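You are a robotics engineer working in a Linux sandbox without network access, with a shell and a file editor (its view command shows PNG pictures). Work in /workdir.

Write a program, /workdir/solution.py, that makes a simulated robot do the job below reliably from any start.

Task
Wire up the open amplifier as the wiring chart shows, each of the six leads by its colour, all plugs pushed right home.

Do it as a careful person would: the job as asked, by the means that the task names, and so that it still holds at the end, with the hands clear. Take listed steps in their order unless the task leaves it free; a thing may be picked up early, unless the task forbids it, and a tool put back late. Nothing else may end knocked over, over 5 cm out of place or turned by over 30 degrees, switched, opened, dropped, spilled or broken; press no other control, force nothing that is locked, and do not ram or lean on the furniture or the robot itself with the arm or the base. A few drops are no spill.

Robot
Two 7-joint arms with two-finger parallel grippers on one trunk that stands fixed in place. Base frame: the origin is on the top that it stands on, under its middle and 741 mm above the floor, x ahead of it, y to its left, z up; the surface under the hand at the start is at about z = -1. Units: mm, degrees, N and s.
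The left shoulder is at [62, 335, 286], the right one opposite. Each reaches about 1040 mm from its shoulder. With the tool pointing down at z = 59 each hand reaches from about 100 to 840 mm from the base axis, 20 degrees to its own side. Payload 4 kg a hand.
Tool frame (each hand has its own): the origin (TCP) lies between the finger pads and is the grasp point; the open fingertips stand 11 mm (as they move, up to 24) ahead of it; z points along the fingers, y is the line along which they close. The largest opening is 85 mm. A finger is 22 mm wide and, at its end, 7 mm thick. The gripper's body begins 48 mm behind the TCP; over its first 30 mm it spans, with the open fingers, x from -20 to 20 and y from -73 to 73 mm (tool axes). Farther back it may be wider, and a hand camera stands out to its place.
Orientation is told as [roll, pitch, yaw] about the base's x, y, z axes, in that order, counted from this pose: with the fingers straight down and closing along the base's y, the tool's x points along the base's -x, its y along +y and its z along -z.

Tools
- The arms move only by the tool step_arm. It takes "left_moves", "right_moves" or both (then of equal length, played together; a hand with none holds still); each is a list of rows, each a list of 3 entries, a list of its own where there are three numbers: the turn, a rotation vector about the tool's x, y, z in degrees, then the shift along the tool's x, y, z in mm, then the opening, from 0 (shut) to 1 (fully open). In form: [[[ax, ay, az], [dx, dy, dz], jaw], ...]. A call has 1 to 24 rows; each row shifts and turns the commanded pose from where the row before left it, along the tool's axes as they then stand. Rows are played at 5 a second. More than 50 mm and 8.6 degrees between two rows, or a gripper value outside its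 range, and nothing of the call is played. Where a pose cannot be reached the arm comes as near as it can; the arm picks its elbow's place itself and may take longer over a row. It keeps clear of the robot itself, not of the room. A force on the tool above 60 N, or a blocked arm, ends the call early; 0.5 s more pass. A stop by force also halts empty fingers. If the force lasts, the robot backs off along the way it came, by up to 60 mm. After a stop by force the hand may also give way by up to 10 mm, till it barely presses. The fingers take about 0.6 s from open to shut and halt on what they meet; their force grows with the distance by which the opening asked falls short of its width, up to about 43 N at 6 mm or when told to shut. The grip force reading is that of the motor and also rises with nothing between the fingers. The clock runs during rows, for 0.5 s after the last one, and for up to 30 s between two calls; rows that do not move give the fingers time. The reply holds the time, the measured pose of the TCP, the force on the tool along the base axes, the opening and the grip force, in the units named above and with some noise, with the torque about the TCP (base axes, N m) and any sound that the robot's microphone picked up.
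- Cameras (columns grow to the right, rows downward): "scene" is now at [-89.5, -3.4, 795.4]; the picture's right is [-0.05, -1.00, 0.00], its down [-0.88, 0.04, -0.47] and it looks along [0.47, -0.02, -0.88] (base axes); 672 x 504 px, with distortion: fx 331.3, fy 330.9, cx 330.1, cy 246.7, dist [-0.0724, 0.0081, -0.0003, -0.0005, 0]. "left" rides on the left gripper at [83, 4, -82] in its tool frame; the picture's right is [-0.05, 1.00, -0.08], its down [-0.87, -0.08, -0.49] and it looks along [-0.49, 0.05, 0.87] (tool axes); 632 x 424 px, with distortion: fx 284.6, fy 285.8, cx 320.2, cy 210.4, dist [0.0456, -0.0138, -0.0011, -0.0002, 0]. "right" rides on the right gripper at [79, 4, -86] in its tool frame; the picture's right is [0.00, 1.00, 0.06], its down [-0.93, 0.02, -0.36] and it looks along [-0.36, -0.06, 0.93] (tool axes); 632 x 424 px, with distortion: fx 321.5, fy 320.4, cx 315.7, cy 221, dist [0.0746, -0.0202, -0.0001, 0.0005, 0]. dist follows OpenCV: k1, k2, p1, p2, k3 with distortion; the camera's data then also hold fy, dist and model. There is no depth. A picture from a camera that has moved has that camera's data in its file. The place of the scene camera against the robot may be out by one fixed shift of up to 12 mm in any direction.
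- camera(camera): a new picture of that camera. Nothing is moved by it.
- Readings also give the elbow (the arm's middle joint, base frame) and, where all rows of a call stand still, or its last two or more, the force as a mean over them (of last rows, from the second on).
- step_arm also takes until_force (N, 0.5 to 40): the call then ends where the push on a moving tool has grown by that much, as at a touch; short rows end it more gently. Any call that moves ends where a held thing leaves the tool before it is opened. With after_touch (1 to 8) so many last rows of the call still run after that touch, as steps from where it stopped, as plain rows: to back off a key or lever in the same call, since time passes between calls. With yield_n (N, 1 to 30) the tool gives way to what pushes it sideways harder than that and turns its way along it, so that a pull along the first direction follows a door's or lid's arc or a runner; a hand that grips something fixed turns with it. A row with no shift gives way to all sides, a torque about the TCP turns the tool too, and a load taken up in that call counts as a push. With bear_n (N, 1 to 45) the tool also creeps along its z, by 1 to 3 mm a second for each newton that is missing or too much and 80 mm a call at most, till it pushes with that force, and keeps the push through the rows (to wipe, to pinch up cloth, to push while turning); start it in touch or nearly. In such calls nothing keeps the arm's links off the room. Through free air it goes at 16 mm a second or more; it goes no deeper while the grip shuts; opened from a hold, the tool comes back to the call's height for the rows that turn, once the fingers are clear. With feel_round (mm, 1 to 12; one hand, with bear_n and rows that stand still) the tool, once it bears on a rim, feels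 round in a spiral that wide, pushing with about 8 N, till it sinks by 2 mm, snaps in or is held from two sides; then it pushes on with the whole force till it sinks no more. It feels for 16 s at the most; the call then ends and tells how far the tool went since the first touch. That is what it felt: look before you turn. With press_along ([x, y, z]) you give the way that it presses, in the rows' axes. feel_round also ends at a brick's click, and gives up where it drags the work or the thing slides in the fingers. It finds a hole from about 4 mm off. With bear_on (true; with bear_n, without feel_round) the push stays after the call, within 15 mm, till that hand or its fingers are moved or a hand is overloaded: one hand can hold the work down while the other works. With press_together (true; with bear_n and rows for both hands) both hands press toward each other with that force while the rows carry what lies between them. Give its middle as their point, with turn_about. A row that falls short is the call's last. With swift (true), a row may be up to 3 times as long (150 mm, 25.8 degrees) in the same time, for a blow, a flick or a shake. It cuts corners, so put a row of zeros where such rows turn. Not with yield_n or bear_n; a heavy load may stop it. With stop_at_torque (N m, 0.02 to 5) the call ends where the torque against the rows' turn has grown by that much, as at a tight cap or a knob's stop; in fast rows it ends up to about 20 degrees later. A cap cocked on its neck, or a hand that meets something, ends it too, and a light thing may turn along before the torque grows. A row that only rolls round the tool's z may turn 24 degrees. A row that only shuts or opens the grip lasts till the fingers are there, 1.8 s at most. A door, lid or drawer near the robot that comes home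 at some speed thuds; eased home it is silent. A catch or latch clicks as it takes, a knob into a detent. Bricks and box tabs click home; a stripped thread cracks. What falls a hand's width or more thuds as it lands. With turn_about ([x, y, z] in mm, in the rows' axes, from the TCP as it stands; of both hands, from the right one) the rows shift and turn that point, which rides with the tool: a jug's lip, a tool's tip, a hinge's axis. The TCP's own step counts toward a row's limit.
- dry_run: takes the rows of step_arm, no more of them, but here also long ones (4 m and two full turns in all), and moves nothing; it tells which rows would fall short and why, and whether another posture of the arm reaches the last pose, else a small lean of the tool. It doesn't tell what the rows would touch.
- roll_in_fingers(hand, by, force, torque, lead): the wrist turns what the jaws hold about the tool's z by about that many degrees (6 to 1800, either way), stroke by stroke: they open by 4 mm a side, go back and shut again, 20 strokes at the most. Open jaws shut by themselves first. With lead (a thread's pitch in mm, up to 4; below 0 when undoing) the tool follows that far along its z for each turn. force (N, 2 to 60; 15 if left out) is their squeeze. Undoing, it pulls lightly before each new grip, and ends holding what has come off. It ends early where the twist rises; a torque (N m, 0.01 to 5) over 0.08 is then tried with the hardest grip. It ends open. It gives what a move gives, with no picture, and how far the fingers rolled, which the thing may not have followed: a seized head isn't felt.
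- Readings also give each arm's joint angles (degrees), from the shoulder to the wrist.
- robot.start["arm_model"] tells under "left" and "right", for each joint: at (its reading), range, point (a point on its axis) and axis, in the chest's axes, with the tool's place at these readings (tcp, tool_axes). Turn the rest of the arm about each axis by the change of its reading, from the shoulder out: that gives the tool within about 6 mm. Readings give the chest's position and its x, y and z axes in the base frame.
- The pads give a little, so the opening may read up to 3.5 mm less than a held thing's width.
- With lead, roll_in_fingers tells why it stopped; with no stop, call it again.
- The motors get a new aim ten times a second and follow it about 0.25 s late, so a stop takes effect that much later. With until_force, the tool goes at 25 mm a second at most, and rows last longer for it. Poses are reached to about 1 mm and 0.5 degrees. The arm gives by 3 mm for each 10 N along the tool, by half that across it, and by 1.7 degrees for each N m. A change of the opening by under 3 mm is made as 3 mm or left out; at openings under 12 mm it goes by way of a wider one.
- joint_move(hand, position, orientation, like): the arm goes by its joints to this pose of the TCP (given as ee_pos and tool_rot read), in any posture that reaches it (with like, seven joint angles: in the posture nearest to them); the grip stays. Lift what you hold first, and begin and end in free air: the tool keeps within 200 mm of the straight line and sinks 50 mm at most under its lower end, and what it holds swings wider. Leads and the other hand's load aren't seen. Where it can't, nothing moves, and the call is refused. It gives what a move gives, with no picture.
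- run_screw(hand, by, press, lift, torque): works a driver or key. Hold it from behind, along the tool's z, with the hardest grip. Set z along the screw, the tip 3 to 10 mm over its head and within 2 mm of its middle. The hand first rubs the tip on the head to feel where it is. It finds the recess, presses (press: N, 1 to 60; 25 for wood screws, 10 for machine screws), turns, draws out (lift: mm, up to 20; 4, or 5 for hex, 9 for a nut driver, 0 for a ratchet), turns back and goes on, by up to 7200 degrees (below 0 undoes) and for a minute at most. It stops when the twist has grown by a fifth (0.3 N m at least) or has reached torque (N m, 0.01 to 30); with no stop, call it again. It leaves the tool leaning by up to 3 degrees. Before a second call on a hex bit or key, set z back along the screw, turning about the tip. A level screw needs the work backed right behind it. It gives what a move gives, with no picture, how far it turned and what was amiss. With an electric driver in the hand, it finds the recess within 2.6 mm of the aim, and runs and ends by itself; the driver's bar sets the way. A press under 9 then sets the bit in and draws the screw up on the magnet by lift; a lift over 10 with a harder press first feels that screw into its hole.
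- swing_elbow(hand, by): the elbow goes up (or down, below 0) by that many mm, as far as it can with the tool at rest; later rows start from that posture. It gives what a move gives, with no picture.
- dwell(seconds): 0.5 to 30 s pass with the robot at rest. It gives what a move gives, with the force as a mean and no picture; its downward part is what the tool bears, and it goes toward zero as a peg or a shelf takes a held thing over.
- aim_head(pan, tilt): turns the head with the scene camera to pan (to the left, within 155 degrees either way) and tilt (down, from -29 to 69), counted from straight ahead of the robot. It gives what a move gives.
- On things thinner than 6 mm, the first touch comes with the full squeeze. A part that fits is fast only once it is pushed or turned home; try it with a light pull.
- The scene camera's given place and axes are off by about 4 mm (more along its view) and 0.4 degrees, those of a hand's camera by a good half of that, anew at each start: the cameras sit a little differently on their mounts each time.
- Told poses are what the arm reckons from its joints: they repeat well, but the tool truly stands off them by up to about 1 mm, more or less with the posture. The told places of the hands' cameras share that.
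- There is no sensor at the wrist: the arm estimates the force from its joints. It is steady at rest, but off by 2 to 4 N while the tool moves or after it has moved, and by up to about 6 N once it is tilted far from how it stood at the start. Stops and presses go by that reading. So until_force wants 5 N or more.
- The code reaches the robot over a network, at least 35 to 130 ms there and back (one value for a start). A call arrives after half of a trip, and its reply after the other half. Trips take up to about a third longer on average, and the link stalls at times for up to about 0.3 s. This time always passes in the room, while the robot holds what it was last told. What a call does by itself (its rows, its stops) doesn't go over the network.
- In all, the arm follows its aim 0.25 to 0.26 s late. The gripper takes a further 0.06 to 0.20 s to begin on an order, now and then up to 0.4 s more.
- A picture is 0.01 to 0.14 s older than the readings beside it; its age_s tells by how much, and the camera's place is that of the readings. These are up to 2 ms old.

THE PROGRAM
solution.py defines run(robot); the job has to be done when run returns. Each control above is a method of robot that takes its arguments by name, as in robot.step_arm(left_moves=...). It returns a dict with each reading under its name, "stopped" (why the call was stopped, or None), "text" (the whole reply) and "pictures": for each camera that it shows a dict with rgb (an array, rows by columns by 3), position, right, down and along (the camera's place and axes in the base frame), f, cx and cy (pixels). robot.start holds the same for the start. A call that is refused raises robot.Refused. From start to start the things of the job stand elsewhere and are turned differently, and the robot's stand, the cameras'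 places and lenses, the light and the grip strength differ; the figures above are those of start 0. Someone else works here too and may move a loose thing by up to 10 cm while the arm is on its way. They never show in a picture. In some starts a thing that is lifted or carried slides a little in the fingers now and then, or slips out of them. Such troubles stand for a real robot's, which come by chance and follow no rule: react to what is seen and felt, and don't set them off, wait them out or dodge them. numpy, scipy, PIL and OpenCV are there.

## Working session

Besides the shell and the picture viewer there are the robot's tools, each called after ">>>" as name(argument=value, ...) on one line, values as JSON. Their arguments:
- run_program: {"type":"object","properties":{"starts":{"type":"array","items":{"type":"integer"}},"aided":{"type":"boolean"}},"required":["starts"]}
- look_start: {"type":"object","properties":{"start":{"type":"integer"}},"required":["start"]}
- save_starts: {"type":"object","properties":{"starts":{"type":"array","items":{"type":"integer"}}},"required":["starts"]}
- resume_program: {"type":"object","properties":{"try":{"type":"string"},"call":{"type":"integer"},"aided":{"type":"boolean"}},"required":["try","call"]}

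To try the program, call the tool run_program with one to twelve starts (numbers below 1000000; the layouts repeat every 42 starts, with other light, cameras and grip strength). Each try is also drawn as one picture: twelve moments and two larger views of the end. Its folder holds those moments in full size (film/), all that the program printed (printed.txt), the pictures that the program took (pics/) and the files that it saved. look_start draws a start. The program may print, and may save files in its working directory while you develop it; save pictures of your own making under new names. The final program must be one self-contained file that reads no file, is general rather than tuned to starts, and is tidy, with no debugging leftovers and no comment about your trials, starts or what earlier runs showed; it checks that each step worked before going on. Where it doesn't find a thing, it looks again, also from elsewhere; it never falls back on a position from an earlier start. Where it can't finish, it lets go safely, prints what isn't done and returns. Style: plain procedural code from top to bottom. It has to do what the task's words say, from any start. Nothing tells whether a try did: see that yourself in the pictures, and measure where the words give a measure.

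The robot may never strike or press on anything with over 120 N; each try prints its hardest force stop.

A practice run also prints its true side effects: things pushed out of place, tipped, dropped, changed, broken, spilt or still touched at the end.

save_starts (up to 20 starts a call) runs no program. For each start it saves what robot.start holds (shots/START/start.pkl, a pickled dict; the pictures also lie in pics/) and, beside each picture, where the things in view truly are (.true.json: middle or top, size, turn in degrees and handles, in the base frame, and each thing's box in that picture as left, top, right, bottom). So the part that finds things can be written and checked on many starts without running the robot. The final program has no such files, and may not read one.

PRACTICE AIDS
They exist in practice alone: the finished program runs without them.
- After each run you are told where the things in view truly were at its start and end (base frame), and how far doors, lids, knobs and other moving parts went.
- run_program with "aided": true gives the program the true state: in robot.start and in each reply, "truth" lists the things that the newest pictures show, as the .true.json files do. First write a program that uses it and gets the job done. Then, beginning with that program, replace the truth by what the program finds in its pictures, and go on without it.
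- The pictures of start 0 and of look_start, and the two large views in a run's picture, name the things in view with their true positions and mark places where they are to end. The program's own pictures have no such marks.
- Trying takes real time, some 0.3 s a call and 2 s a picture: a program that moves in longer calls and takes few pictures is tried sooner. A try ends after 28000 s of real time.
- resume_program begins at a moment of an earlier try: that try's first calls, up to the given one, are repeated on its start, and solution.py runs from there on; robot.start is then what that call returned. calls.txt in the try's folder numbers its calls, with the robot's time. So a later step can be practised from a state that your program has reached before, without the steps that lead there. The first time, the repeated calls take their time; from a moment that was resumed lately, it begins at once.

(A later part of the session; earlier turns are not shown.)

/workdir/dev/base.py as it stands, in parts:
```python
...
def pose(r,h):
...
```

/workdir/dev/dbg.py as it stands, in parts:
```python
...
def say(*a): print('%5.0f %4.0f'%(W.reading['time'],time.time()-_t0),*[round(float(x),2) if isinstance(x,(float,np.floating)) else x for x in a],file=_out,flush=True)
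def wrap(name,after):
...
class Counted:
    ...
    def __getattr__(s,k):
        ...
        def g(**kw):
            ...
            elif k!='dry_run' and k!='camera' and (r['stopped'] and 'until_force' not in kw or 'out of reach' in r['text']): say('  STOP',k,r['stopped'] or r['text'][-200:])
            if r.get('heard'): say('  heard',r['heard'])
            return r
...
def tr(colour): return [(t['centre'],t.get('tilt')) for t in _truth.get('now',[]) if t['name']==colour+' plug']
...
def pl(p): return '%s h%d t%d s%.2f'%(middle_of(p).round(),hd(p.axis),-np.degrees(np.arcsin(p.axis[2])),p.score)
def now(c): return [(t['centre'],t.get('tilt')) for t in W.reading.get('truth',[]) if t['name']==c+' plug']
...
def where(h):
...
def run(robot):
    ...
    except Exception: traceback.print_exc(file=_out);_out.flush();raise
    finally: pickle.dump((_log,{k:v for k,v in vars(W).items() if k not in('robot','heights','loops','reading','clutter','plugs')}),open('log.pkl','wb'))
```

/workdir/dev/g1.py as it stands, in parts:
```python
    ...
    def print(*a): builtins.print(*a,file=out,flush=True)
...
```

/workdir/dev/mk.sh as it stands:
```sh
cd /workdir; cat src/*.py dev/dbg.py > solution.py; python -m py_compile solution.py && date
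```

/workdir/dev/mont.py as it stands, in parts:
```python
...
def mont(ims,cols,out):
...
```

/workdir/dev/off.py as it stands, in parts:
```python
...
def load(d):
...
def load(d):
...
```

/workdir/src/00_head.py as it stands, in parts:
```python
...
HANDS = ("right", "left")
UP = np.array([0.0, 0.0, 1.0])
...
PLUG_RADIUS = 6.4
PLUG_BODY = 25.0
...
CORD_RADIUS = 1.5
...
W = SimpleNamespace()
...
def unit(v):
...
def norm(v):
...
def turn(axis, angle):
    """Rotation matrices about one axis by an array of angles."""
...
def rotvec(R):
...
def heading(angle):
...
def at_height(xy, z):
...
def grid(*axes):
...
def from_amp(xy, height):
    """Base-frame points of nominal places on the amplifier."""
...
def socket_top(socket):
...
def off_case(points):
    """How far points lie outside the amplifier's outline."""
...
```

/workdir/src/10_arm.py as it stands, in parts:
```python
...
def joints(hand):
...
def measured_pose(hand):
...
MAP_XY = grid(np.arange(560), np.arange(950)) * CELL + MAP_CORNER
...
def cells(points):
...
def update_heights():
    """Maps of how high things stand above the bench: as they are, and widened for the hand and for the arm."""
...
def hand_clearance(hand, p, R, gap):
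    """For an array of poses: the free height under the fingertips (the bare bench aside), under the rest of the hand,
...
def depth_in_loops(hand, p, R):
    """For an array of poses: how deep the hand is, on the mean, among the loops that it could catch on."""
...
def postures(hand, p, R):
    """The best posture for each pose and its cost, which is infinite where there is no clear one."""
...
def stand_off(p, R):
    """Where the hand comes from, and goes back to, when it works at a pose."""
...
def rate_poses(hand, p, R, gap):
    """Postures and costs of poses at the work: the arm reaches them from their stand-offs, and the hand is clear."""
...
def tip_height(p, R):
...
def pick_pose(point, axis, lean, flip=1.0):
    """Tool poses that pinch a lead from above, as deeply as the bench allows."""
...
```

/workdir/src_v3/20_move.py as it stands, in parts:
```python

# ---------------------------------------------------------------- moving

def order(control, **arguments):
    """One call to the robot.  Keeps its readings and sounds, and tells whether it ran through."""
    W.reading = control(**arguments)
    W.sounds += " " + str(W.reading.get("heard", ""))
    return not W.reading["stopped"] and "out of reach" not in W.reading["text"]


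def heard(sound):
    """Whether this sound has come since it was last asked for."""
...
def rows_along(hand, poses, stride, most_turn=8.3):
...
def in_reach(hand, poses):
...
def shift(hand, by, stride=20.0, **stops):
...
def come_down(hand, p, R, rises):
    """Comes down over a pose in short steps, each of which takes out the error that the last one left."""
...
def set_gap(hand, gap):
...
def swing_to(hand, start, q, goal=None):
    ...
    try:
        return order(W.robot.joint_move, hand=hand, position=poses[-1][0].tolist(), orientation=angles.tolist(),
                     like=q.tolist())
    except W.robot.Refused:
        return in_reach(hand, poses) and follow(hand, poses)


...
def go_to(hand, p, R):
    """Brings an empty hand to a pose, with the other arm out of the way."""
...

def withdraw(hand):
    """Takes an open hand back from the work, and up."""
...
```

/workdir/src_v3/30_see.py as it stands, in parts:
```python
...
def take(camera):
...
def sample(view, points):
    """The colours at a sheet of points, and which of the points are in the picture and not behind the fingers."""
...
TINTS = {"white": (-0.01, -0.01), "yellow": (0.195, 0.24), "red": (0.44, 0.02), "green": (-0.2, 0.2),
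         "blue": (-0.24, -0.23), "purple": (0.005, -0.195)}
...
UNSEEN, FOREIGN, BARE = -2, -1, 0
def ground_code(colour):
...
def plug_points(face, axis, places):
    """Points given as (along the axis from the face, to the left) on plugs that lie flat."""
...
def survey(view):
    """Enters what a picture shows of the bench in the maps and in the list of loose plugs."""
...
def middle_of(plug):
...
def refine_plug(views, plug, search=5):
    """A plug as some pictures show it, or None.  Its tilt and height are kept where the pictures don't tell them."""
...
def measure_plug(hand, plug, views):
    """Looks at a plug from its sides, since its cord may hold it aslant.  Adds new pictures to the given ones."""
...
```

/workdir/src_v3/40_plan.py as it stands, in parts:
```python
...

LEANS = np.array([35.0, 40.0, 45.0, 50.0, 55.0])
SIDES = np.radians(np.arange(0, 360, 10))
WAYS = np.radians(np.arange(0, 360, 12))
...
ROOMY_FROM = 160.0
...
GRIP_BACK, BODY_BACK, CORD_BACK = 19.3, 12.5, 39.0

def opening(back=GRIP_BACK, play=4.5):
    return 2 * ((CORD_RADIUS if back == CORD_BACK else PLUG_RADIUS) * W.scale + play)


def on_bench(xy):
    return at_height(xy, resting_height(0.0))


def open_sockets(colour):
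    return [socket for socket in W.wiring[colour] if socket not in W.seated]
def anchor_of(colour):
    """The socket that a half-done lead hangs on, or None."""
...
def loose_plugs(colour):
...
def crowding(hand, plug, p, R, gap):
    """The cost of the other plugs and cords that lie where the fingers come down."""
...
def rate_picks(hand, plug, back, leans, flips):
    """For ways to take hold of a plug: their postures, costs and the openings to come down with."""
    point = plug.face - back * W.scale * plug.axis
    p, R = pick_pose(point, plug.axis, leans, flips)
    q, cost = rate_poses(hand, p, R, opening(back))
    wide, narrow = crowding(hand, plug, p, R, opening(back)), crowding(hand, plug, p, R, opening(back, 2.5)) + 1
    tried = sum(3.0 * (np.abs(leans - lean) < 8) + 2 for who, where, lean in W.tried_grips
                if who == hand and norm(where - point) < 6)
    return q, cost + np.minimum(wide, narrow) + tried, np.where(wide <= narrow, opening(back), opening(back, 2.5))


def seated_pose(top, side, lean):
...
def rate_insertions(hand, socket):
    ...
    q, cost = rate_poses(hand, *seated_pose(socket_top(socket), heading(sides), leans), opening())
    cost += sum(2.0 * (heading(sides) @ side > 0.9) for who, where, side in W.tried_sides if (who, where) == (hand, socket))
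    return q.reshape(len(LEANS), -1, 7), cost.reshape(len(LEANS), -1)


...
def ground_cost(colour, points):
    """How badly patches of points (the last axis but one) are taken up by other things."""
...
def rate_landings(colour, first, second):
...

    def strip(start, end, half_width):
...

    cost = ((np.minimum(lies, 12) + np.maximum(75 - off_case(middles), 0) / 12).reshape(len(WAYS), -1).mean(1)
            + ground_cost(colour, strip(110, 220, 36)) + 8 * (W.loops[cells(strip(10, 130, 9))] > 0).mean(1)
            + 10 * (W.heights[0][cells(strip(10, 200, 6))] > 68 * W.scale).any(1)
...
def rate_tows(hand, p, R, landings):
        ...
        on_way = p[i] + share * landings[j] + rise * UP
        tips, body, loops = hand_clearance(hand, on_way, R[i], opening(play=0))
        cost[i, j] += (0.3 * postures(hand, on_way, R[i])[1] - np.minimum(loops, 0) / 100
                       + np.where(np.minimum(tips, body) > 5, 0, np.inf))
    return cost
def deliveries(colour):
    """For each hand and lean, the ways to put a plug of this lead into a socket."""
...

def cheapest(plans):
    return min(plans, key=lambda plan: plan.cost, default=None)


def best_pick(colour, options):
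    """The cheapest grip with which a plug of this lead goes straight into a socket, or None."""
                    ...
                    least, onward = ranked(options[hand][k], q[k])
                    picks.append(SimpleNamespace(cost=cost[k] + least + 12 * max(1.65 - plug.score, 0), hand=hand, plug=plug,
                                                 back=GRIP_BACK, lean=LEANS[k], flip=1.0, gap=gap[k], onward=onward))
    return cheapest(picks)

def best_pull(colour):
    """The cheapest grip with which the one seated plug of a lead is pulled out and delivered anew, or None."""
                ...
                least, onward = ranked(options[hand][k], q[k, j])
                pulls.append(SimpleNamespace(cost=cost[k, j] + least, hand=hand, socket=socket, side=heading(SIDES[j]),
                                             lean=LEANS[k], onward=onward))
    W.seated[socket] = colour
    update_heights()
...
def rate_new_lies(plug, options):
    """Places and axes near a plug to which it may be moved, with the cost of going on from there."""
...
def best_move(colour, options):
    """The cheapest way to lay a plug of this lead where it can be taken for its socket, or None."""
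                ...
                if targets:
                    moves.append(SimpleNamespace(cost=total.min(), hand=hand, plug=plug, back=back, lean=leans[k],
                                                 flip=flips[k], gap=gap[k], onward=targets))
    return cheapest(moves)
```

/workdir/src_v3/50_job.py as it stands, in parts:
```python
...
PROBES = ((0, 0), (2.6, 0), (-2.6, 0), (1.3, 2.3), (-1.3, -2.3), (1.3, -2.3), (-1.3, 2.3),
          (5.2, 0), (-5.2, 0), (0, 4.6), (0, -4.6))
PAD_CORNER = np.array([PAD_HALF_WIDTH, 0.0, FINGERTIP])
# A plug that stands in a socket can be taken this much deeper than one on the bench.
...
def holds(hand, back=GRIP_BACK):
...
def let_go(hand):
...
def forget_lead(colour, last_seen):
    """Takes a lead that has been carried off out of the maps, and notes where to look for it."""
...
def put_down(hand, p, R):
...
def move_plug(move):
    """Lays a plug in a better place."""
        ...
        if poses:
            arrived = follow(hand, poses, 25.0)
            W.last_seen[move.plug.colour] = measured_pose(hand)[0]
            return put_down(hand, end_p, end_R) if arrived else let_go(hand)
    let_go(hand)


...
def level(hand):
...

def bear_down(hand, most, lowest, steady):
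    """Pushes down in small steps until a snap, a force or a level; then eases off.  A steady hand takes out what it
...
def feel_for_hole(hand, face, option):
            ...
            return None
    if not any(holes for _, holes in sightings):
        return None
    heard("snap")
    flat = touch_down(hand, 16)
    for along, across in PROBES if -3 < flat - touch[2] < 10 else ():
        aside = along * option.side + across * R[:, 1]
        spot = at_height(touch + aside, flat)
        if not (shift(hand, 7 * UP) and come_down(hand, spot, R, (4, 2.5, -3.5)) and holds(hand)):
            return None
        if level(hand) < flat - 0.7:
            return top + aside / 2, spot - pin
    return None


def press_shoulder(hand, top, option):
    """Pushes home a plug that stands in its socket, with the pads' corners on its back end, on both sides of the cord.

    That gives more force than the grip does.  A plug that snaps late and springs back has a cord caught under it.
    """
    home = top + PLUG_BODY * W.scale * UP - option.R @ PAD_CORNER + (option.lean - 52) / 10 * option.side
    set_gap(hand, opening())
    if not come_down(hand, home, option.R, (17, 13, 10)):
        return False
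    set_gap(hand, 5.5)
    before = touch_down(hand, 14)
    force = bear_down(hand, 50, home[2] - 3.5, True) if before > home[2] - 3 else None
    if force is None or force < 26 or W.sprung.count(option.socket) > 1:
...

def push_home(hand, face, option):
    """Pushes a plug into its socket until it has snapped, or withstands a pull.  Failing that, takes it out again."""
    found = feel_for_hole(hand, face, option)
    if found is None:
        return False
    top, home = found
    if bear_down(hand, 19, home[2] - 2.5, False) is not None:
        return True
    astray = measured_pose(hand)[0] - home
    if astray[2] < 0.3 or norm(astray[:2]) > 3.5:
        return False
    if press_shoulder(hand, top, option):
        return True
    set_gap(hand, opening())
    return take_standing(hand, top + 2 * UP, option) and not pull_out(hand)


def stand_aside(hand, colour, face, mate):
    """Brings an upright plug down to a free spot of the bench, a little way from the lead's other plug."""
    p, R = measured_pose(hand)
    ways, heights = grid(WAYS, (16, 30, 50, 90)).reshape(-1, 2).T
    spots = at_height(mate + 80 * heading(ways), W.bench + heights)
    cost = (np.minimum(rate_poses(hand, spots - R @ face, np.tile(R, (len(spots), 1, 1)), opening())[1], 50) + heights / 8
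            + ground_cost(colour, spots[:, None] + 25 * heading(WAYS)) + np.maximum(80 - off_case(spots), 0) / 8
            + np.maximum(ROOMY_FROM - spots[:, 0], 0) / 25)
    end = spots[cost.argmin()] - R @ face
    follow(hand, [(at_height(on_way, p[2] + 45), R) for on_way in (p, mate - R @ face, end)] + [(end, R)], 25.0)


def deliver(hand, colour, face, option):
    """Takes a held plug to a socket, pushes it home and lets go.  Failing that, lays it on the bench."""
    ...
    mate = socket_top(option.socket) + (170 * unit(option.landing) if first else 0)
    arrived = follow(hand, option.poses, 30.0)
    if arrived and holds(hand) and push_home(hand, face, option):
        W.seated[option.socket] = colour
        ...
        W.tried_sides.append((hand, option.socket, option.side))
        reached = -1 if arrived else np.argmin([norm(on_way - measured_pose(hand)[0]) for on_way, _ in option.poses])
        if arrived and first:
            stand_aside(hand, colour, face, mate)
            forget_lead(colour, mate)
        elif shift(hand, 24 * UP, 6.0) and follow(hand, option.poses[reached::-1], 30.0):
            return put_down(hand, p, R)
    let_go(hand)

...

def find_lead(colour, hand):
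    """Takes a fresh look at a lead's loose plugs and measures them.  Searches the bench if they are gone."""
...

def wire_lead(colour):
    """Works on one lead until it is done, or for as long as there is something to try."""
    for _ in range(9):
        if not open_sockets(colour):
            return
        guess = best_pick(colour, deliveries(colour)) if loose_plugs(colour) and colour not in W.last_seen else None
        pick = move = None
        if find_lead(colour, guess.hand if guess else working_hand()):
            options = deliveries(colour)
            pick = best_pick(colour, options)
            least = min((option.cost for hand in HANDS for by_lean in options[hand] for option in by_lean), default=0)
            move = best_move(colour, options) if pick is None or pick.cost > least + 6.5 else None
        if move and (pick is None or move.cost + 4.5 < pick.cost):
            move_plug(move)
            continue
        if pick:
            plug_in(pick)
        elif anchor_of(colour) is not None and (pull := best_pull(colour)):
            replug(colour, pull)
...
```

```bash
cd /workdir && cat > dev/sub.py <<'E'
def sub(f,a,b):
    s=open(f).read();assert s.count(a)==1,(f,a,s.count(a));open(f,'w').write(s.replace(a,b))
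def redef(f,name,b):
    import re
    s=open(f).read();m=re.search(r'^def %s\(.*?(?=^\n\n|\Z)'%name,s,re.S|re.M);assert m,name
    open(f,'w').write(s[:m.start()]+b.lstrip('\n')+s[m.end():] if b else s[:m.start()-2]+s[m.end():])
E
python - <<'E'
exec(open('dev/sub.py').read())
f='src/20_move.py'
sub(f,'''    return not W.reading["stopped"] and "out of reach" not in W.reading["text"]
''','''    return not W.reading["stopped"]
''')
sub(f,'''# ---------------------------------------------------------------- moving

''','''# ---------------------------------------------------------------- moving

# A greater force than this on a hand in the air means that a cord has caught.
SNAG_FORCE = 9.0


''')
redef(f,'follow','''
def force_on(hand):
    return np.array(W.reading[hand + "_contact_force"])


def miss(hand, pose):
    """How far the hand is from a pose, a degree counting as two millimetres."""
    p, R = measured_pose(hand)
    return norm(pose[0] - p) + 2 * np.degrees(norm(rotvec(R.T @ pose[1])))


def follow(hand, poses, stride=40.0, **stops):
    rows = rows_along(hand, poses, stride)
    return (all(order(W.robot.step_arm, **{hand + "_moves": rows[i:i + 24]}, **stops) for i in range(0, len(rows), 24))
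            and ("out of reach" not in W.reading["text"] or miss(hand, poses[-1]) < 8))


def feel_along(hand, poses):
    """Follows a close run of poses unless a cord catches on the way.  Gives the number of poses that it got past."""
    passed = 0
    for _ in range(8):
        if follow(hand, poses[passed:], until_force=SNAG_FORCE):
            return len(poses)
        passed = min(1 + np.argmin([miss(hand, pose) for pose in poses]), len(poses) - 1)
        if not W.reading["stopped"] or norm(force_on(hand)) > SNAG_FORCE:
            break
    return passed
''')
sub(f,'''        return order(W.robot.joint_move, hand=hand, position=poses[-1][0].tolist(), orientation=angles.tolist(),
                     like=q.tolist())
''','''        return order(W.robot.joint_move, hand=hand, position=poses[-1][0].tolist(), orientation=angles.tolist(),
                     like=q.tolist())
''')
redef(f,'withdraw','''
def ways_out(hand, p, R):
    """Places clear of the work to which the hand can go straight from a pose, those right behind it first."""
    ends = []
    for way in unit(grid((0.1, 0.7, 2.0), (0, 0.6, -0.6)).reshape(-1, 2) @ [UP, R[:, 1]] - R[:, 2]):
        line = p + np.arange(20, 241, 20)[:, None] * way
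        turned = np.tile(R, (len(line), 1, 1))
        q, cost = postures(hand, line, turned)
        tips, body, loops = hand_clearance(hand, line, turned, W.gap[hand])
        open_way = np.isfinite(cost) & (np.abs(q - joints(hand)).max(1) < 100) & (np.minimum(tips, body) > 0)
        out = np.logical_and.accumulate(open_way) & (loops > 0) & (tip_height(line, turned) > 90)
        ends += [line[out.argmax()]] if out.any() else []
    return ends


def withdraw(hand):
    """Takes an open hand back from the work.  Where a cord catches on it, it goes in again and tries another way."""
    p, R = measured_pose(hand)
    clear_of_plug = p - 25 * R[:, 2] + 4 * UP
    feel_along(hand, [(clear_of_plug, R)])
    for end in ways_out(hand, clear_of_plug, R) + [stand_off(p, R) + rise * UP for rise in (120, 80, 40, 0)]:
        if in_reach(hand, [(end, R)]):
            if feel_along(hand, [(end, R)]):
                return
            follow(hand, [(clear_of_plug, R)], 16.0)
''')

f='src/40_plan.py'
sub(f,"LEANS = np.array([35.0, 40.0, 45.0, 50.0, 55.0])","LEANS = np.array([35.0, 40.0, 45.0, 50.0, 55.0, 65.0, 75.0])")
sub(f,'''    cost += sum(2.0 * (heading(sides) @ side''','''    cost += np.maximum(leans - 55, 0) / 6
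    cost += sum(2.0 * (heading(sides) @ side''')
sub(f,"8 * (W.loops[cells(strip(10, 130, 9))] > 0).mean(1)","8 * (W.loops[cells(strip(10, 130, 9))] > 148 * W.scale).mean(1)")
sub(f,'''        tips, body, loops = hand_clearance(hand, on_way, R[i], opening(play=0))
        cost[i, j] += (0.3 * postures(hand, on_way, R[i])[1] - np.minimum(loops, 0) / 100
''','''        tips, body, _ = hand_clearance(hand, on_way, R[i], opening(play=0))
        cost[i, j] += (0.3 * postures(hand, on_way, R[i])[1] + 0.4 * np.sqrt(depth_in_loops(hand, on_way, R[i]))
''')
E
cat > dev/t20.py <<'E'
exec(open('dev/off.py').read())
from multiprocessing import Pool
def hd(a): return int(round(np.degrees(np.arctan2(a[1],a[0]))))
def one(d):
    log,w=pickle.load(open(d+'/log.pkl','rb'));vars(W).update(w);W.clutter=np.zeros(MAP_XY.shape[:2],bool);W.seated={};out=[]
    import re
    m=re.search(r'study True \[ *([-\d.]+) +([-\d.]+) *\] ([-\d.]+)',open(d+'/log.txt').read());W.amp_middle=np.array([float(m[1]),float(m[2])]);W.amp_yaw=np.radians(float(m[3]))
    W.ground[:]=BARE;W.tried_sides=[];W.tried_landings=[];t=time.time();tot=0
    for c in sys.argv[1].split(','):
        c=next(k for k in TINTS if k[0]==c)
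        for _ in range(2):
            update_heights();os=[o for h in deliveries(c).values() for l in h for o in l]
            if not os: out.append('NONE');W.seated[open_sockets(c)[0]]=c;continue
            o=cheapest(os);p,R=seated_pose(socket_top(o.socket),o.side,o.lean);tot+=o.cost
            out.append('%d@%d/%d:%.0f(%.0f)'%(o.socket,hd(o.side),o.lean,o.cost,depth_in_loops('left',p[None],R[None])[0]));W.seated[o.socket]=c
    return d[-2:]+' '+' '.join(out)+' =%.0f %.0fs'%(tot,time.time()-t)
for r in Pool(6).map(one,sorted(sys.argv[2:])): print(r)
E
nproc; OMP_NUM_THREADS=1 python dev/t20.py y,r,g,b,w,p runs/021*
```

```text
2
42 7@-150/55:1(0) 8@-40/40:0(0) 4@-70/55:2(0) 9@-70/40:1(0) 2@100/55:5(1) 3@-170/55:1(1) 10@-60/40:5(0) 5@-100/50:2(1) 0@-170/50:7(0) 1@170/50:4(7) 11@-60/35:6(0) 6@-110/55:2(2) =36 66s
43 7@-170/45:2(0) 8@-70/45:0(0) 4@-50/45:4(0) 9@-60/45:1(1) 2@100/55:4(3) 3@-170/45:1(1) 10@-70/50:5(0) 5@-110/55:2(2) 0@180/50:6(0) 1@180/50:4(8) 11@-60/35:6(0) 6@-80/35:2(0) =37 63s
44 7@-160/55:2(0) 8@-80/45:0(0) 4@-40/40:5(0) 9@-60/45:1(1) 2@80/55:6(6) 3@-160/35:2(0) 10@-70/50:6(0) 5@-100/55:2(2) 0@180/55:7(0) 1@170/55:5(8) 11@-30/50:6(3) 6@-70/35:2(1) =44 61s
45 7@-160/45:1(0) 8@-50/40:0(0) 4@-70/55:3(0) 9@-70/45:1(0) 3@-100/55:6(6) 2@130/55:0(0) 10@-60/35:6(0) 5@-100/55:2(1) 0@-170/55:6(1) 1@170/55:4(7) 11@-40/40:7(2) 6@-90/55:2(2) =39 62s
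46 7@-150/55:1(0) 8@-40/40:0(0) 4@-60/55:3(0) 9@-60/45:1(0) 3@-100/55:5(4) 2@140/55:0(0) 10@-50/35:5(0) 5@-100/50:1(1) 0@180/55:6(0) 1@180/55:3(6) 6@180/50:6(5) 11@-80/35:0(0) =31 64s
47 7@-150/45:2(0) 8@-170/45:0(0) 4@-50/45:3(0) 9@-60/45:1(1) 2@110/55:4(1) 3@-150/35:1(1) 10@-60/40:5(0) 5@-110/50:2(2) 0@-170/45:6(1) 1@180/50:4(8) 11@-60/35:7(1) 6@-110/55:2(2) =36 64s
48 7@-140/50:1(0) 8@-60/45:0(0) 4@-50/50:3(0) 9@-50/45:1(0) 3@-100/55:5(3) 2@150/50:0(0) 10@-50/45:4(0) 5@-70/35:1(0) 0@-160/55:6(0) 1@-170/55:3(6) 11@-80/35:4(0) 6@-110/50:1(1) =30 57s
49 7@-150/55:3(0) 8@-40/40:0(0) 4@-20/55:9(2) 9@-60/45:1(0) 3@90/55:10(7) 2@130/55:1(0) 10@-50/40:7(0) 5@-80/55:2(2) 1@0/55:10(19) 0@170/50:1(0) 11@-30/45:8(2) 6@-80/55:2(2) =54 52s
50 7@180/75:8(0) 8@-90/45:0(0) 4@-50/45:9(0) 9@-50/45:1(1) 2@120/45:14(0) 3@-90/40:3(7) 10@-50/40:5(0) 5@-90/35:1(0) 0@160/35:7(0) 1@150/35:6(9) 6@-130/45:5(2) 11@-80/35:1(0) =62 48s
51 7@-140/55:2(0) 8@-80/45:0(0) 4@-30/45:4(0) 9@-50/45:1(0) 2@100/55:5(3) 3@-150/45:1(0) 10@-60/50:5(0) 5@-70/35:1(0) 0@-150/55:7(1) 1@-150/55:4(9) 11@-80/35:5(0) 6@-70/35:1(0) =35 55s
52 7@-130/40:5(0) 8@-160/45:0(0) 4@-70/45:2(0) 9@-50/40:1(0) 2@-50/55:8(19) 3@-170/35:1(0) 10@-50/35:4(0) 5@-90/35:1(0) 0@110/35:12(0) 1@0/55:6(20) 6@-140/40:3(2) 11@-80/35:0(0) =42 53s
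53 7@-150/50:1(0) 8@-50/35:0(0) 4@-70/55:2(0) 9@-60/45:1(0) 2@110/55:5(0) 3@-150/35:1(0) 10@-60/35:4(0) 5@-100/35:1(0) 0@-160/50:7(1) 1@180/50:3(6) 6@-170/55:4(4) 11@-80/35:0(0) =27 53s
```

```bash
cd /workdir && sed -i 's/Pool(6)/Pool(2)/' dev/t20.py; for o in y,r,w,g,b,p y,r,b,g,w,p r,g,y,b,w,p y,r,b,p,g,w g,r,y,b,w,p; do echo $o $(OMP_NUM_THREADS=1 python dev/t20.py $o runs/021_start{43,44,45,49,50,52} | grep -o "=[0-9]*\|NONE"); done
```

```text
y,r,w,g,b,p =35 =42 =41 =64 =62 =32
y,r,b,g,w,p =36 =44 =39 =58 =64 =47
r,g,y,b,w,p =46 =47 =49 =60 =65 =58
y,r,b,p,g,w =36 =44 =40 =59 =65 =47
g,r,y,b,w,p =50 =50 =48 =57 =61 =57
```

```bash
cd /workdir && python - <<'E'
exec(open('dev/sub.py').read())
f='src/40_plan.py'
redef(f,'opening','''
def opening(back=GRIP_BACK, play=4.5):
    return 2 * ((CORD_RADIUS if back == CORD_BACK else PLUG_RADIUS) * W.scale + play)


def grip_point(plug, back):
    """Where a plug is pinched.  Its cord sags below its axis."""
    return plug.face - back * W.scale * plug.axis - 2.5 * UP * (back == CORD_BACK)
''')
sub(f,'''    point = plug.face - back * W.scale * plug.axis
    p, R = pick_pose(point, plug.axis, leans, flips)
    q, cost = rate_poses(hand, p, R, opening(back))
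    wide, narrow = crowding(hand, plug, p, R, opening(back)), crowding(hand, plug, p, R, opening(back, 2.5)) + 1
''','''    point = grip_point(plug, back)
    p, R = pick_pose(point, plug.axis, leans, flips)
    q, cost = rate_poses(hand, p, R, opening())
    cost += 12 * max(1.68 - plug.score, 0)
    wide, narrow = crowding(hand, plug, p, R, opening()), crowding(hand, plug, p, R, opening(back, 2.5)) + 1
''')
sub(f,"np.where(wide <= narrow, opening(back), opening(back, 2.5))","np.where(wide <= narrow, opening(), opening(back, 2.5))")
sub(f,'''                    picks.append(SimpleNamespace(cost=cost[k] + least + 12 * max(1.65 - plug.score, 0), hand=hand, plug=plug,
                                                 back=GRIP_BACK, lean=LEANS[k], flip=1.0, gap=gap[k], onward=onward))
''','''                    picks.append(SimpleNamespace(kind="pick", cost=cost[k] + least, hand=hand, plug=plug, back=GRIP_BACK,
                                                 lean=LEANS[k], flip=1.0, gap=gap[k], onward=onward))
''')
sub(f,'''                pulls.append(SimpleNamespace(cost=cost[k, j] + least, hand=hand, socket=socket, side=heading(SIDES[j]),
                                             lean=LEANS[k], onward=onward))
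''','''                pulls.append(SimpleNamespace(kind="pull", cost=14 + cost[k, j] + least, hand=hand, socket=socket,
                                             side=heading(SIDES[j]), lean=LEANS[k], onward=onward))
''')
sub(f,'''                    moves.append(SimpleNamespace(cost=total.min(), hand=hand, plug=plug, back=back, lean=leans[k],
                                                 flip=flips[k], gap=gap[k], onward=targets))
    return cheapest(moves)
''','''                    moves.append(SimpleNamespace(kind="move", cost=4.5 + total.min(), hand=hand, plug=plug, back=back,
                                                 lean=leans[k], flip=flips[k], gap=gap[k], onward=targets))
    return cheapest(moves)


def cord_stretches(colour):
    """Middles and directions of the places where a lead's cord has been seen to run alone and fairly straight."""
    pieces, _ = ndimage.label(W.ground == ground_code(colour), np.ones((3, 3)))
    cord = MAP_XY[(np.bincount(pieces.ravel()) > 60)[pieces] & (pieces > 0)]
    stretches = []
    for point in cord:
        near = cord[norm(cord - point) < 14]
        spread, ways = np.linalg.eigh(np.cov(near.T))
        if spread[0] < 4 and spread[1] > 45 and all(norm(point - done[0]) > 10 for done in stretches):
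            stretches.append((near.mean(0), ways[:, 1]))
    middles, ways = np.reshape(stretches, (-1, 2, 2)).transpose(1, 0, 2)
    return at_height(middles, W.bench + CORD_RADIUS), at_height(ways, 0.0)


def best_drag(colour, onward):
    """The cheapest way to take a loose lead by its cord and draw it out into the open, or None."""
    drags = []
    leans, flips = grid((-45, -25, 0, 25, 45), (1, -1)).reshape(-1, 2).T
    ways, spans = grid(WAYS, (130, 180, 230, 280)).reshape(-1, 2).T
    pulls = spans[:, None] * heading(ways)
    for point, axis in zip(*cord_stretches(colour)):
        ends = point + pulls
        trail = plug_points(ends, heading(ways), grid(range(-130, 20, 5), range(-25, 26, 5)).reshape(-1, 2))
        lane = plug_points(np.linspace(point, ends, 50, axis=1)[:, 5:], heading(ways)[:, None], grid([0], (-12, 0, 12))[0])
        room = (spans / 150 + ground_cost(colour, trail) + ground_cost(colour, lane).mean(1)
                + np.maximum(ROOMY_FROM + 20 - trail[..., 0], 0).mean(1) / 12 + np.maximum(70 - off_case(trail), 0).mean(1) / 6
                + np.where((W.heights[0][cells(lane)] > 0).any((1, 2)) | (W.ground[cells(ends)] < BARE), np.inf, 0))
        best = np.argsort(room)[:12]
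        extra = (min([norm(middle_of(plug) - point) for plug in loose_plugs(colour)] + [100]) / 50
                 + sum(3.0 for _, where, _ in W.tried_grips if norm(where - point) < 12))
        for hand in HANDS:
            p, R = pick_pose(point, axis, leans, flips)
            q, cost = rate_poses(hand, p, R, opening())
            cost += crowding(hand, SimpleNamespace(colour=colour), p, R, opening()) + np.abs(leans) / 20 + extra
            for k in (k for k in np.argsort(cost)[:2] if np.isfinite(cost[k])):
                end_q, total = rate_poses(hand, p[k] + pulls[best] + 10 * UP, np.tile(R[k], (len(best), 1, 1)), opening())
                total += cost[k] + room[best] + np.where(np.abs(end_q - q[k]).max(1) < 110, 0, np.inf)
                drags.append(SimpleNamespace(kind="drag", cost=9 + onward + total.min(), hand=hand, point=point, p=p[k],
                                             R=R[k], pull=pulls[best[total.argmin()]]))
    return cheapest(drags)


def best_step(colour):
    """The cheapest thing to do next with a lead, or None; and by how much it is dearer than the delivery alone."""
    options = deliveries(colour)
    least = min((option.cost for hand in HANDS for by_lean in options[hand] for option in by_lean), default=0)
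    step = best_pick(colour, options)
    if step is None or step.cost > least + 6.5:
        step = cheapest([step, best_move(colour, options)])
    if step is None or step.cost > least + 13:
        step = cheapest([step, best_drag(colour, least) if anchor_of(colour) is None else best_pull(colour)])
    return step, step.cost - least if step else np.inf
''')
redef(f,'cheapest','''
def cheapest(plans):
    return min((plan for plan in plans if plan and np.isfinite(plan.cost)), key=lambda plan: plan.cost, default=None)
''')

f='src/30_see.py'
open(f,'a').write('''

def gap_under_plug(view, top):
    """How far above a socket's top the colour of the plug that stands in it ends, as seen from low down."""
    toward = unit((view.place - top) * [1, 1, 0])
    heights = np.arange(14, -4, -0.2)
    front = top + PLUG_RADIUS * W.scale * turn(UP, np.linspace(-0.3, 0.3, 7)) @ toward + heights[:, None, None] * UP
    colours = np.log(sample(view, front)[0].mean(1) + 25)
    edges = norm(colours[6:] - colours[:-6])
    peaks = (edges == ndimage.maximum_filter1d(edges, 9)) & (edges > 0.45 * edges.max())
    return heights[3 + peaks.argmax()]
''')

f='src/50_job.py'
sub(f,"PAD_CORNER =","""# A plug slides in only while it is upright, so a push is tried from these offsets toward the hand.
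WIGGLES = (0.5, 2.0, -1.2, 3.5, -2.8)
# The hardest push with a pinched plug, which would slide between the pads, and on a plug's back end.
GRIP_PUSH, SHOULDER_PUSH = 15.5, 40.0
PAD_CORNER =""")
redef(f,'take_up','''
def close_on(hand, p, R):
    """Comes down to a pose at the bench and shuts the fingers, unless they meet something on the way."""
    on_the_bench = tip_height(p, R) < 1.8
    if come_down(hand, p, R, (28, 15)):
        follow(hand, [(p - 5 * UP * on_the_bench, R)], 4.0, until_force=6)
        short = measured_pose(hand)[0][2] - p[2]
        if short < 2.5:
            shift(hand, UP * (0.8 if on_the_bench else -short))
            set_gap(hand, 0.0)


def take_up(pick):
    """Closes the fingers on a plug that lies on the bench.  Gives the place of its face in the tool's frame, or None."""
    hand = pick.hand
    W.tried_grips.append((hand, grip_point(pick.plug, pick.back), pick.lean))
    p, R = pick_pose(grip_point(pick.plug, pick.back), pick.plug.axis, pick.lean, pick.flip)
    set_gap(hand, opening())
    plug = go_to(hand, stand_off(p, R), R) and refine_plug([take(hand)], pick.plug, 6)
    if not plug:
        return None
    if pick.gap < W.gap[hand]:
        set_gap(hand, pick.gap)
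    close_on(hand, *pick_pose(grip_point(plug, pick.back), plug.axis, pick.lean, pick.flip))
    if holds(hand, pick.back):
        p, R = measured_pose(hand)
        return (plug.face - p) @ R * [1, 0, 1]
    let_go(hand)
    return None
''')
sub(f,'''            arrived = follow(hand, poses, 25.0)
            W.last_seen[move.plug.colour] = measured_pose(hand)[0]
            return put_down(hand, end_p, end_R) if arrived else let_go(hand)
    let_go(hand)
''','''            passed = feel_along(hand, poses)
            if passed < len(poses):
                follow(hand, poses[passed::-1], 25.0)
                end_p, end_R = p, R
            W.last_seen[move.plug.colour] = end_p
            return put_down(hand, end_p, end_R)
    let_go(hand)


def drag_lead(colour, drag):
    """Draws a lead over the bench by its cord."""
    hand, p, R = drag.hand, drag.p, drag.R
    W.tried_grips.append((hand, drag.point, 0.0))
    set_gap(hand, opening())
    if go_to(hand, stand_off(p, R), R):
        close_on(hand, p, R)
        if W.gap[hand] == 0 and W.reading[hand + "_finger_gap"] > 0.7:
            feel_along(hand, [(p + 14 * UP + share * drag.pull, R) for share in np.linspace(0, 1, 9)])
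            forget_lead(colour, measured_pose(hand)[0] - 70 * unit(drag.pull))
        let_go(hand)
''')
redef(f,'bear_down','''
def bear_on(hand, spot, force):
    """One small step toward a downward force.  The hand keeps over a spot, unless that takes a sideways force."""
    load = force_on(hand) - W.idle_force
    sideways = 0.7 * (spot - measured_pose(hand)[0]) + 0.4 * max(norm(load[:2]) - 6, 0) * unit(load * [1, 1, 0])
    shift(hand, at_height(sideways, -np.clip((force - load[2]) / 2.2, -12, 0.6 + force / 25)))
    return force_on(hand)[2] - W.idle_force[2]


def work_in(hand, side, most, lowest):
    """Pushes down on a plug whose pin is in its hole, from one offset after another, until it snaps or the hand is down
    at the lowest level.  Then eases off, and tells whether it has snapped."""
    start, snapped = measured_pose(hand)[0], heard("snap")
    for aside in WIGGLES:
        for _ in range(3 if aside != WIGGLES[0] else 0):
            bear_on(hand, start + aside * side, 4)
        for _ in range(20):
            force = bear_on(hand, start + aside * side, most + 1.5)
            snapped = snapped or heard("snap")
            if snapped or force > most or level(hand) < lowest:
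                break
        if snapped or level(hand) < lowest:
            break
    spot = measured_pose(hand)[0]
    for force in [min(most, 25)] * 3 * snapped + [0, 0]:
        bear_on(hand, spot, force)
    return snapped or heard("snap")
''')
sub(f,'''    if not any(holes for _, holes in sightings):
        return None
    heard("snap")
    flat = touch_down(hand, 16)
    for along, across in PROBES if -3 < flat - touch[2] < 10 else ():
        aside = along * option.side + across * R[:, 1]
        spot = at_height(touch + aside, flat)
        if not (shift(hand, 7 * UP) and come_down(hand, spot, R, (4, 2.5, -3.5)) and holds(hand)):
            return None
        if level(hand) < flat - 0.7:
            return top + aside / 2, spot - pin
    return None
''','''    if not any(holes for _, holes in sightings):
        return None
    heard("snap")
    flat = touch_down(hand, 16)
    for along, across in PROBES if -7 < flat - touch[2] < 10 else ():
        aside = along * option.side + across * R[:, 1]
        spot = at_height(touch + aside, flat)
        in_place = shift(hand, 9 * UP) and come_down(hand, spot, R, (4, 2.5))
        W.idle_force = force_on(hand)
        if not (in_place and come_down(hand, spot, R, (-3.5,)) and holds(hand)):
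            return None
        if level(hand) < flat - 0.7:
            return top + aside / 2, spot - pin
        flat = max(flat, level(hand) - 0.3)
    return None
''')
redef(f,'press_shoulder','''
def press_shoulder(hand, top, option):
    """Pushes on the back end of a plug that stands in its socket, with the pads' corners on both sides of the cord.
    That gives more force than the grip does.  Tells whether it has snapped."""
    home = top + PLUG_BODY * W.scale * UP - option.R @ PAD_CORNER + (min(option.lean, 55) - 52) / 10 * option.side
    set_gap(hand, opening())
    if not come_down(hand, home, option.R, (17, 13, 10)):
        return False
    W.idle_force = force_on(hand)
    set_gap(hand, 5.5)
    return touch_down(hand, 14) > home[2] - 3 and work_in(hand, option.side, SHOULDER_PUSH, home[2] - 3.5)
''')
redef(f,'push_home','''
def push_home(hand, face, option):
    """Pushes a plug into its socket until it has snapped, or withstands a pull.  Failing that, takes it out again."""
    found = feel_for_hole(hand, face, option)
    if found is None:
        return False
    top, home = found
    snapped = work_in(hand, option.side, GRIP_PUSH, home[2])
    gap = gap_under_plug(take(hand), top)
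    if snapped:
        return True
    astray = measured_pose(hand)[0] - home
    if not -2 < astray[2] < 8 or norm(astray[:2]) > 5:
        return False
    snapped = press_shoulder(hand, top, option)
    gap = gap_under_plug(take(hand), top)
    if snapped:
        return True
    set_gap(hand, opening())
    return take_standing(hand, top + 2 * UP, option) and not pull_out(hand)
''')
redef(f,'stand_aside','''
def stand_aside(hand, colour, face, mate):
    """Brings an upright plug down to a free spot of the bench, with the lead's other plug a little way ahead of the hand."""
    p, R = measured_pose(hand)
    ways, heights = grid(WAYS, (16, 30, 50, 90)).reshape(-1, 2).T
    spots = at_height(mate + 80 * heading(ways), W.bench + heights)
    cost = (np.minimum(rate_poses(hand, spots - R @ face, np.tile(R, (len(spots), 1, 1)), opening())[1], 50) + heights / 8
            + ground_cost(colour, spots[:, None] + 25 * heading(WAYS)) + np.maximum(80 - off_case(spots), 0) / 8
            + np.maximum(ROOMY_FROM - spots[:, 0], 0) / 25 + 8 * np.maximum(heading(ways) @ R[:, 2], 0))
    end = spots[cost.argmin()] - R @ face
    for on_way in list(at_height([p, mate - R @ face, end], p[2] + 45)) + [end]:
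        feel_along(hand, [(on_way, R)])
''')
sub(f,'''    arrived = follow(hand, option.poses, 30.0)
''','''    passed = feel_along(hand, option.poses)
    arrived = passed == len(option.poses)
''')
sub(f,'''        reached = -1 if arrived else np.argmin([norm(on_way - measured_pose(hand)[0]) for on_way, _ in option.poses])
''','')
sub(f,'''        elif shift(hand, 24 * UP, 6.0) and follow(hand, option.poses[reached::-1], 30.0):
            return put_down(hand, p, R)
''','''        else:
            way_back = [(measured_pose(hand)[0] + 24 * UP, option.R)] * arrived + option.poses[:max(passed - 1, 1)][::-1]
            if feel_along(hand, way_back) == len(way_back):
                return put_down(hand, p, R)
''')
redef(f,'find_lead','''
def next_step(colour):
    """Takes a fresh look at a lead's loose plugs, from one place after another, until they are all measured or there is
    a good way to go on.  Gives the best thing to do, or None."""
    guess = best_pick(colour, deliveries(colour)) if loose_plugs(colour) and colour not in W.last_seen else None
    spots = [middle_of(plug) for plug in sorted(loose_plugs(colour), key=lambda plug: not guess or plug is not guess.plug)]
    if len(spots) == 2 and norm(spots[0] - spots[1]) < 130:
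        spots = [np.mean(spots, 0)]
    if colour in W.last_seen:
        spots.insert(0, W.last_seen.pop(colour))
    close = [(guess.hand if guess else working_hand(), on_bench(spot), far) for far in (230, 350) for spot in spots]
    wide = [(who, from_amp(place, PLUG_RADIUS), 340) for place, who in LOOKOUTS]
    wide.sort(key=lambda look: norm(look[1] - (spots + [socket_top(W.wiring[colour][0])])[0]))
    step = None
    for look in close + wide[:3 if anchor_of(colour) is not None else None]:
        views = [look_down(*look)]
        if not views[0]:
            continue
        survey(views[0])
        update_heights()
        fresh = [plug for plug in loose_plugs(colour) if plug.view is views[0]]
        measured = list(filter(None, [measure_plug(views[0].camera, plug, views) for plug in fresh]))
        W.plugs = [plug for plug in W.plugs if all(plug is not old for old in fresh)] + measured
        if measured:
            second_try = step is not None
            step, effort = best_step(colour)
            if effort < 13 or len(measured) == len(open_sockets(colour)) or second_try:
                return step
    return best_step(colour)[0]
''')
redef(f,'wire_lead','''
def wire_lead(colour):
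    """Works on one lead until it is done, or for as long as there is something to try."""
    for _ in range(10):
        step = next_step(colour) if open_sockets(colour) else None
        if step is None:
            return
        if step.kind == "move":
            move_plug(step)
        elif step.kind == "drag":
            drag_lead(colour, step)
        elif step.kind == "pick":
            plug_in(step)
            inspect_amp()
        else:
            replug(colour, step)
            inspect_amp()
''')

f='dev/dbg.py'
s=open(f).read()
import re
s=re.sub(r"wrap\('find_lead'.*\n","""_ns=next_step
def next_step(c):
    _truth.update(c=c);r=_ns(c)
    say('find',c,r and r.kind,'#%d'%(len(_log)-1),[pl(p) for p in loose_plugs(c)],tr(c));return r
wrap('best_drag',lambda r,c,o:say('  DRAG',r and (r.hand,r.point,r.pull,r.cost)))
wrap('drag_lead',lambda r,c,d:say('  dragged',now(c),'call',W.robot.n))
wrap('gap_under_plug',lambda r,v,t:(say('    GAP #%d'%(len(_log)-1),r,near(t),near(t) and near(t)[0][2]-t[2]),_gaps.append((len(_log)-1,t,_truth['c']))))
_gaps=[]
wrap('feel_along',lambda r,h,ps:r<len(ps) and say('  SNAG',[f.name for f in traceback.extract_stack()[-4:-2]],r,len(ps),force_on(h),measured_pose(h)[0],W.reading['stopped'],'call',W.robot.n))
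""",s)
s=re.sub(r"wrap\('bear_down'.*\n","""_wi=work_in
def work_in(h,side,most,low):
    _truth['tr']=[];r=_wi(h,side,most,low);say('    bear',most,r,*where(h),'|',' '.join(_truth['tr']));return r
def _bo(r,h,spot,f):
    w=where(h);_truth['tr'].append('%.1f,%.1f,%d,%s%s'%(w[0][0],w[0][2],r,w[2] and w[2][1],'!'*('snap' in W.sounds)))
wrap('bear_on',_bo)
""",s)
s=s.replace("""            if r.get('heard')""","""            if k=='step_arm' and kw.get('until_force')==SNAG_FORCE and r['stopped']: say('   felt',[r[h+'_contact_force'] for h in HANDS if h+'_moves' in kw])
            a=[np.array(t['centre']) for t in r.get('truth') or [] if 'amplifier' in t['name'] and 'chart' not in t['name'] and 'centre' in t][:1]
            if a and norm(a[0]-_truth.setdefault('amp',a[0]))>2.5: say('  AMP MOVED',a[0]-_truth['amp'],k,[f.name for f in traceback.extract_stack()[-8:-1] if f.name not in('g','<genexpr>')],'call',s.n);_truth['amp']=a[0]
            if r.get('heard')""")
s=s.replace("pickle.dump((_log,{","W.gaps=_gaps;pickle.dump((_log,{")
open(f,'w').write(s)
E
sh dev/mk.sh; python - <<'E'
import pickle
log,w=pickle.load(open('/workdir/runs/021_start43/log.pkl','rb'))
print([t['name'] for t in log[0][3]]);print([t for t in log[0][3] if 'ampl' in t['name']])
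E
grep -n "red" runs/021_start42/log.txt | head -8 | cut -c1-200
```

```text
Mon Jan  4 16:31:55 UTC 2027
['yellow lead', 'yellow plug', 'yellow plug', 'red lead', 'red plug', 'red plug', 'white lead', 'white plug', 'white plug', 'green lead', 'green plug', 'green plug', 'blue lead', 'blue plug', 'blue plug', 'purple lead']
[]
1:   86   74 study True [356.9  37.7] -4.53 -1.22 1.025 [array([-0.1, -0.5, -5.8]), array([0.7, 1.1, 2.8])] {'white': 6, 'yellow': 2, 'red': 1, 'green': 2, 'blue': 2, 'purple': 2}
105:  626  721 find red True #62 ['[109.  -9.   5.] h53 t0 s1.80'] [([110.0, -8.0, 5.0], 90), ([99.0, -64.0, 5.0], 91)]
315: 1974 2306 find red True #177 ['[110.  -8.   5.] h52 t0 s1.80', '[89. -9.  5.] h77 t0 s1.78'] [([89.0, -2.0, 5.0], 90), ([98.0, -61.0, 6.0], 92)]
394: 2359 2819 find red True #219 ['[110.  -8.   5.] h52 t0 s1.80', '[88. -7.  5.] h78 t0 s1.78'] [([89.0, -2.0, 5.0], 90), ([98.0, -61.0, 6.0], 92)]
449: 2657 3128   STOP step_arm stopped in row 14 (right hand): the held thing left the tool; the commanded pose is now the measured one
```

```bash
cd /workdir && cat > dev/t21.py <<'E'
exec(open('dev/off.py').read())
import re
def hd(a): return int(round(np.degrees(np.arctan2(a[1],a[0]))))
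def state(d,upto,skip=()):
    V=load(d)
    m=re.search(r'study True \[ *([-\d.]+) +([-\d.]+) *\] ([-\d.]+)',open(d+'/log.txt').read());W.amp_middle=np.array([float(m[1]),float(m[2])]);W.amp_yaw=np.radians(float(m[3]))
    W.seated={};W.plugs=[];W.ground[:]=UNSEEN;W.tried_sides=[];W.tried_landings=[];W.tried_grips=[];update_heights()
    for i in upto: survey(V[i])
    update_heights();return V
def show(s): return s and (s.kind,s.hand,round(s.cost,1),getattr(s,'lean',None),middle_of(s.plug) if hasattr(s,'plug') else (s.point,s.pull))
if __name__=='__main__':
    V=state('runs/021_start42',[4,5,6,10,11,12])
    print({t['name'] for v in V for t in v.truth})
    print([(middle_of(p),p.score) for p in loose_plugs('red')])
    o=deliveries('red')
    for plug in loose_plugs('red'):
        m,a,on=rate_new_lies(plug,o);print(len(m),np.sort(on)[:5],W.heights[0][cells(np.linspace(middle_of(plug),middle_of(plug)+[100,0,0],11))])
    for c in TINTS:
        t=time.time();print(c,len(cord_stretches(c)[0]),show(best_drag(c,0)),round(time.time()-t))
    print(show(best_move('red',o)))
E
python dev/t21.py
```

```text
{'blue lead', 'white lead', 'blue plug', 'green plug', 'white plug', 'red lead', 'yellow plug', 'red plug', 'purple lead', 'green lead', 'yellow lead'}
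[(array([110.  , -10.  ,   5.34]), np.float32(1.7612617))]
2646 [2.68 2.68 2.77 2.78 2.8 ] [0. 0. 0. 0. 0. 0. 0. 0. 0. 0. 0.]
white 29 ('drag', 'left', np.float64(10.8), None, (array([410.49, 270.05,   0.28]), array([-13.59, 129.29,   0.  ]))) 2
yellow 19 ('drag', 'right', np.float64(12.3), None, (array([198.34, 225.49,   0.28]), array([ 40.17, 123.64,   0.  ]))) 2
red 1 None 0
green 18 ('drag', 'left', np.float64(11.4), None, (array([ 249.94, -264.28,    0.28]), array([-86.99,  96.61,   0.  ]))) 2
blue 20 ('drag', 'left', np.float64(11.9), None, (array([533.63, 331.68,   0.28]), array([118.76,  52.88,   0.  ]))) 2
purple 9 ('drag', 'right', np.float64(11.1), None, (array([ 404.09, -299.5 ,    0.28]), array([180.,   0.,   0.]))) 1
('move', 'right', np.float64(11.2), np.float64(-45.0), array([110.  , -10.  ,   5.34]))
```

```bash
cd /workdir && sed -n 100,110p runs/021_start42/log.txt | cut -c1-160; cat > dev/t22.py <<'E'
__name__='x'
exec(open('dev/t21.py').read())
def gmap():
    pal=np.array([(0,0,0),(90,90,140),(70,100,70),(255,255,255),(0,220,255),(0,0,255),(0,220,0),(255,80,0),(200,0,170)],np.uint8)
    im=pal[W.ground+2];im[W.clutter]=(0,128,255);im[(W.heights[0]>0)&~W.clutter]//=2
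    return cv2.resize(im[120:520,130:680][::-1,::-1],None,fx=1.2,fy=1.2,interpolation=cv2.INTER_NEAREST)
if len(sys.argv)==1:
    V=state('runs/021_start42',[4,5,6,10,11,12]);a=gmap()
    for i in (13,62): survey(V[i])
    update_heights();mont([a,gmap()],2,'/tmp/m.png')
    o=deliveries('red')
    for plug in loose_plugs('red'):
        m,a,on=rate_new_lies(plug,o);print(middle_of(plug),hd(plug.axis),len(m),np.sort(on)[:5])
        leans, flips = grid((-45, -25, 0, 25, 45), (1, -1)).reshape(-1, 2).T
        for h in HANDS: print(rate_picks(h,plug,BODY_BACK,leans,flips)[1])
    print(show(best_move('red',o)))
E
python dev/t22.py
```

```text
  598  694     probe [ 0.3 -0.5  7.4] 2.6 ([387.0, 62.0, 64.0], 1)
  602  700   heard snap
  604  702     bear 19 8.5 peak 13.8 [ 0.4 -0.3 -0.9] 6.6 ([387.0, 62.0, 56.0], 1)
  604  702   PUSH 8 True right probes 1 shoulder 0 lean 40.0 tip 8.16 err (array([ 0., -0.,  8.]), 1, 1) call 334
  613  712   pick None
  626  721 find red True #62 ['[109.  -9.   5.] h53 t0 s1.80'] [([110.0, -8.0, 5.0], 90), ([99.0, -64.0, 5.0], 91)]
  626  722   pick None
  626  723   move None
  626  725   pick ('right', '[ 340. -176.    5.] h105 t0 s1.77', 'lean 45 gap 22 cost 4.4 onward 2.4 sock 3')
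  639  735 find green True #64 ['[ 268. -240.    5.] h53 t0 s1.80', '[ 341. -177.    5.] h102 t0 s1.80'] [([271.0, -236.0, 5.0], 90), ([341.0, -173.0, 5.0], 90)
  639  738   pick ('right', '[ 341. -177.    5.] h102 t0 s1.80', 'lean 40 gap 22 cost 4.5 onward 2.6 sock 3')
[110.    -8.     5.34] 53 3006 [2.63 2.67 2.68 2.72 2.77]
[1.52 2.37  inf  inf  inf  inf  inf  inf  inf  inf]
[inf inf inf inf inf inf inf inf inf inf]
('move', 'right', np.float64(11.0), np.float64(-45.0), array([110.  ,  -8.  ,   5.34]))
```

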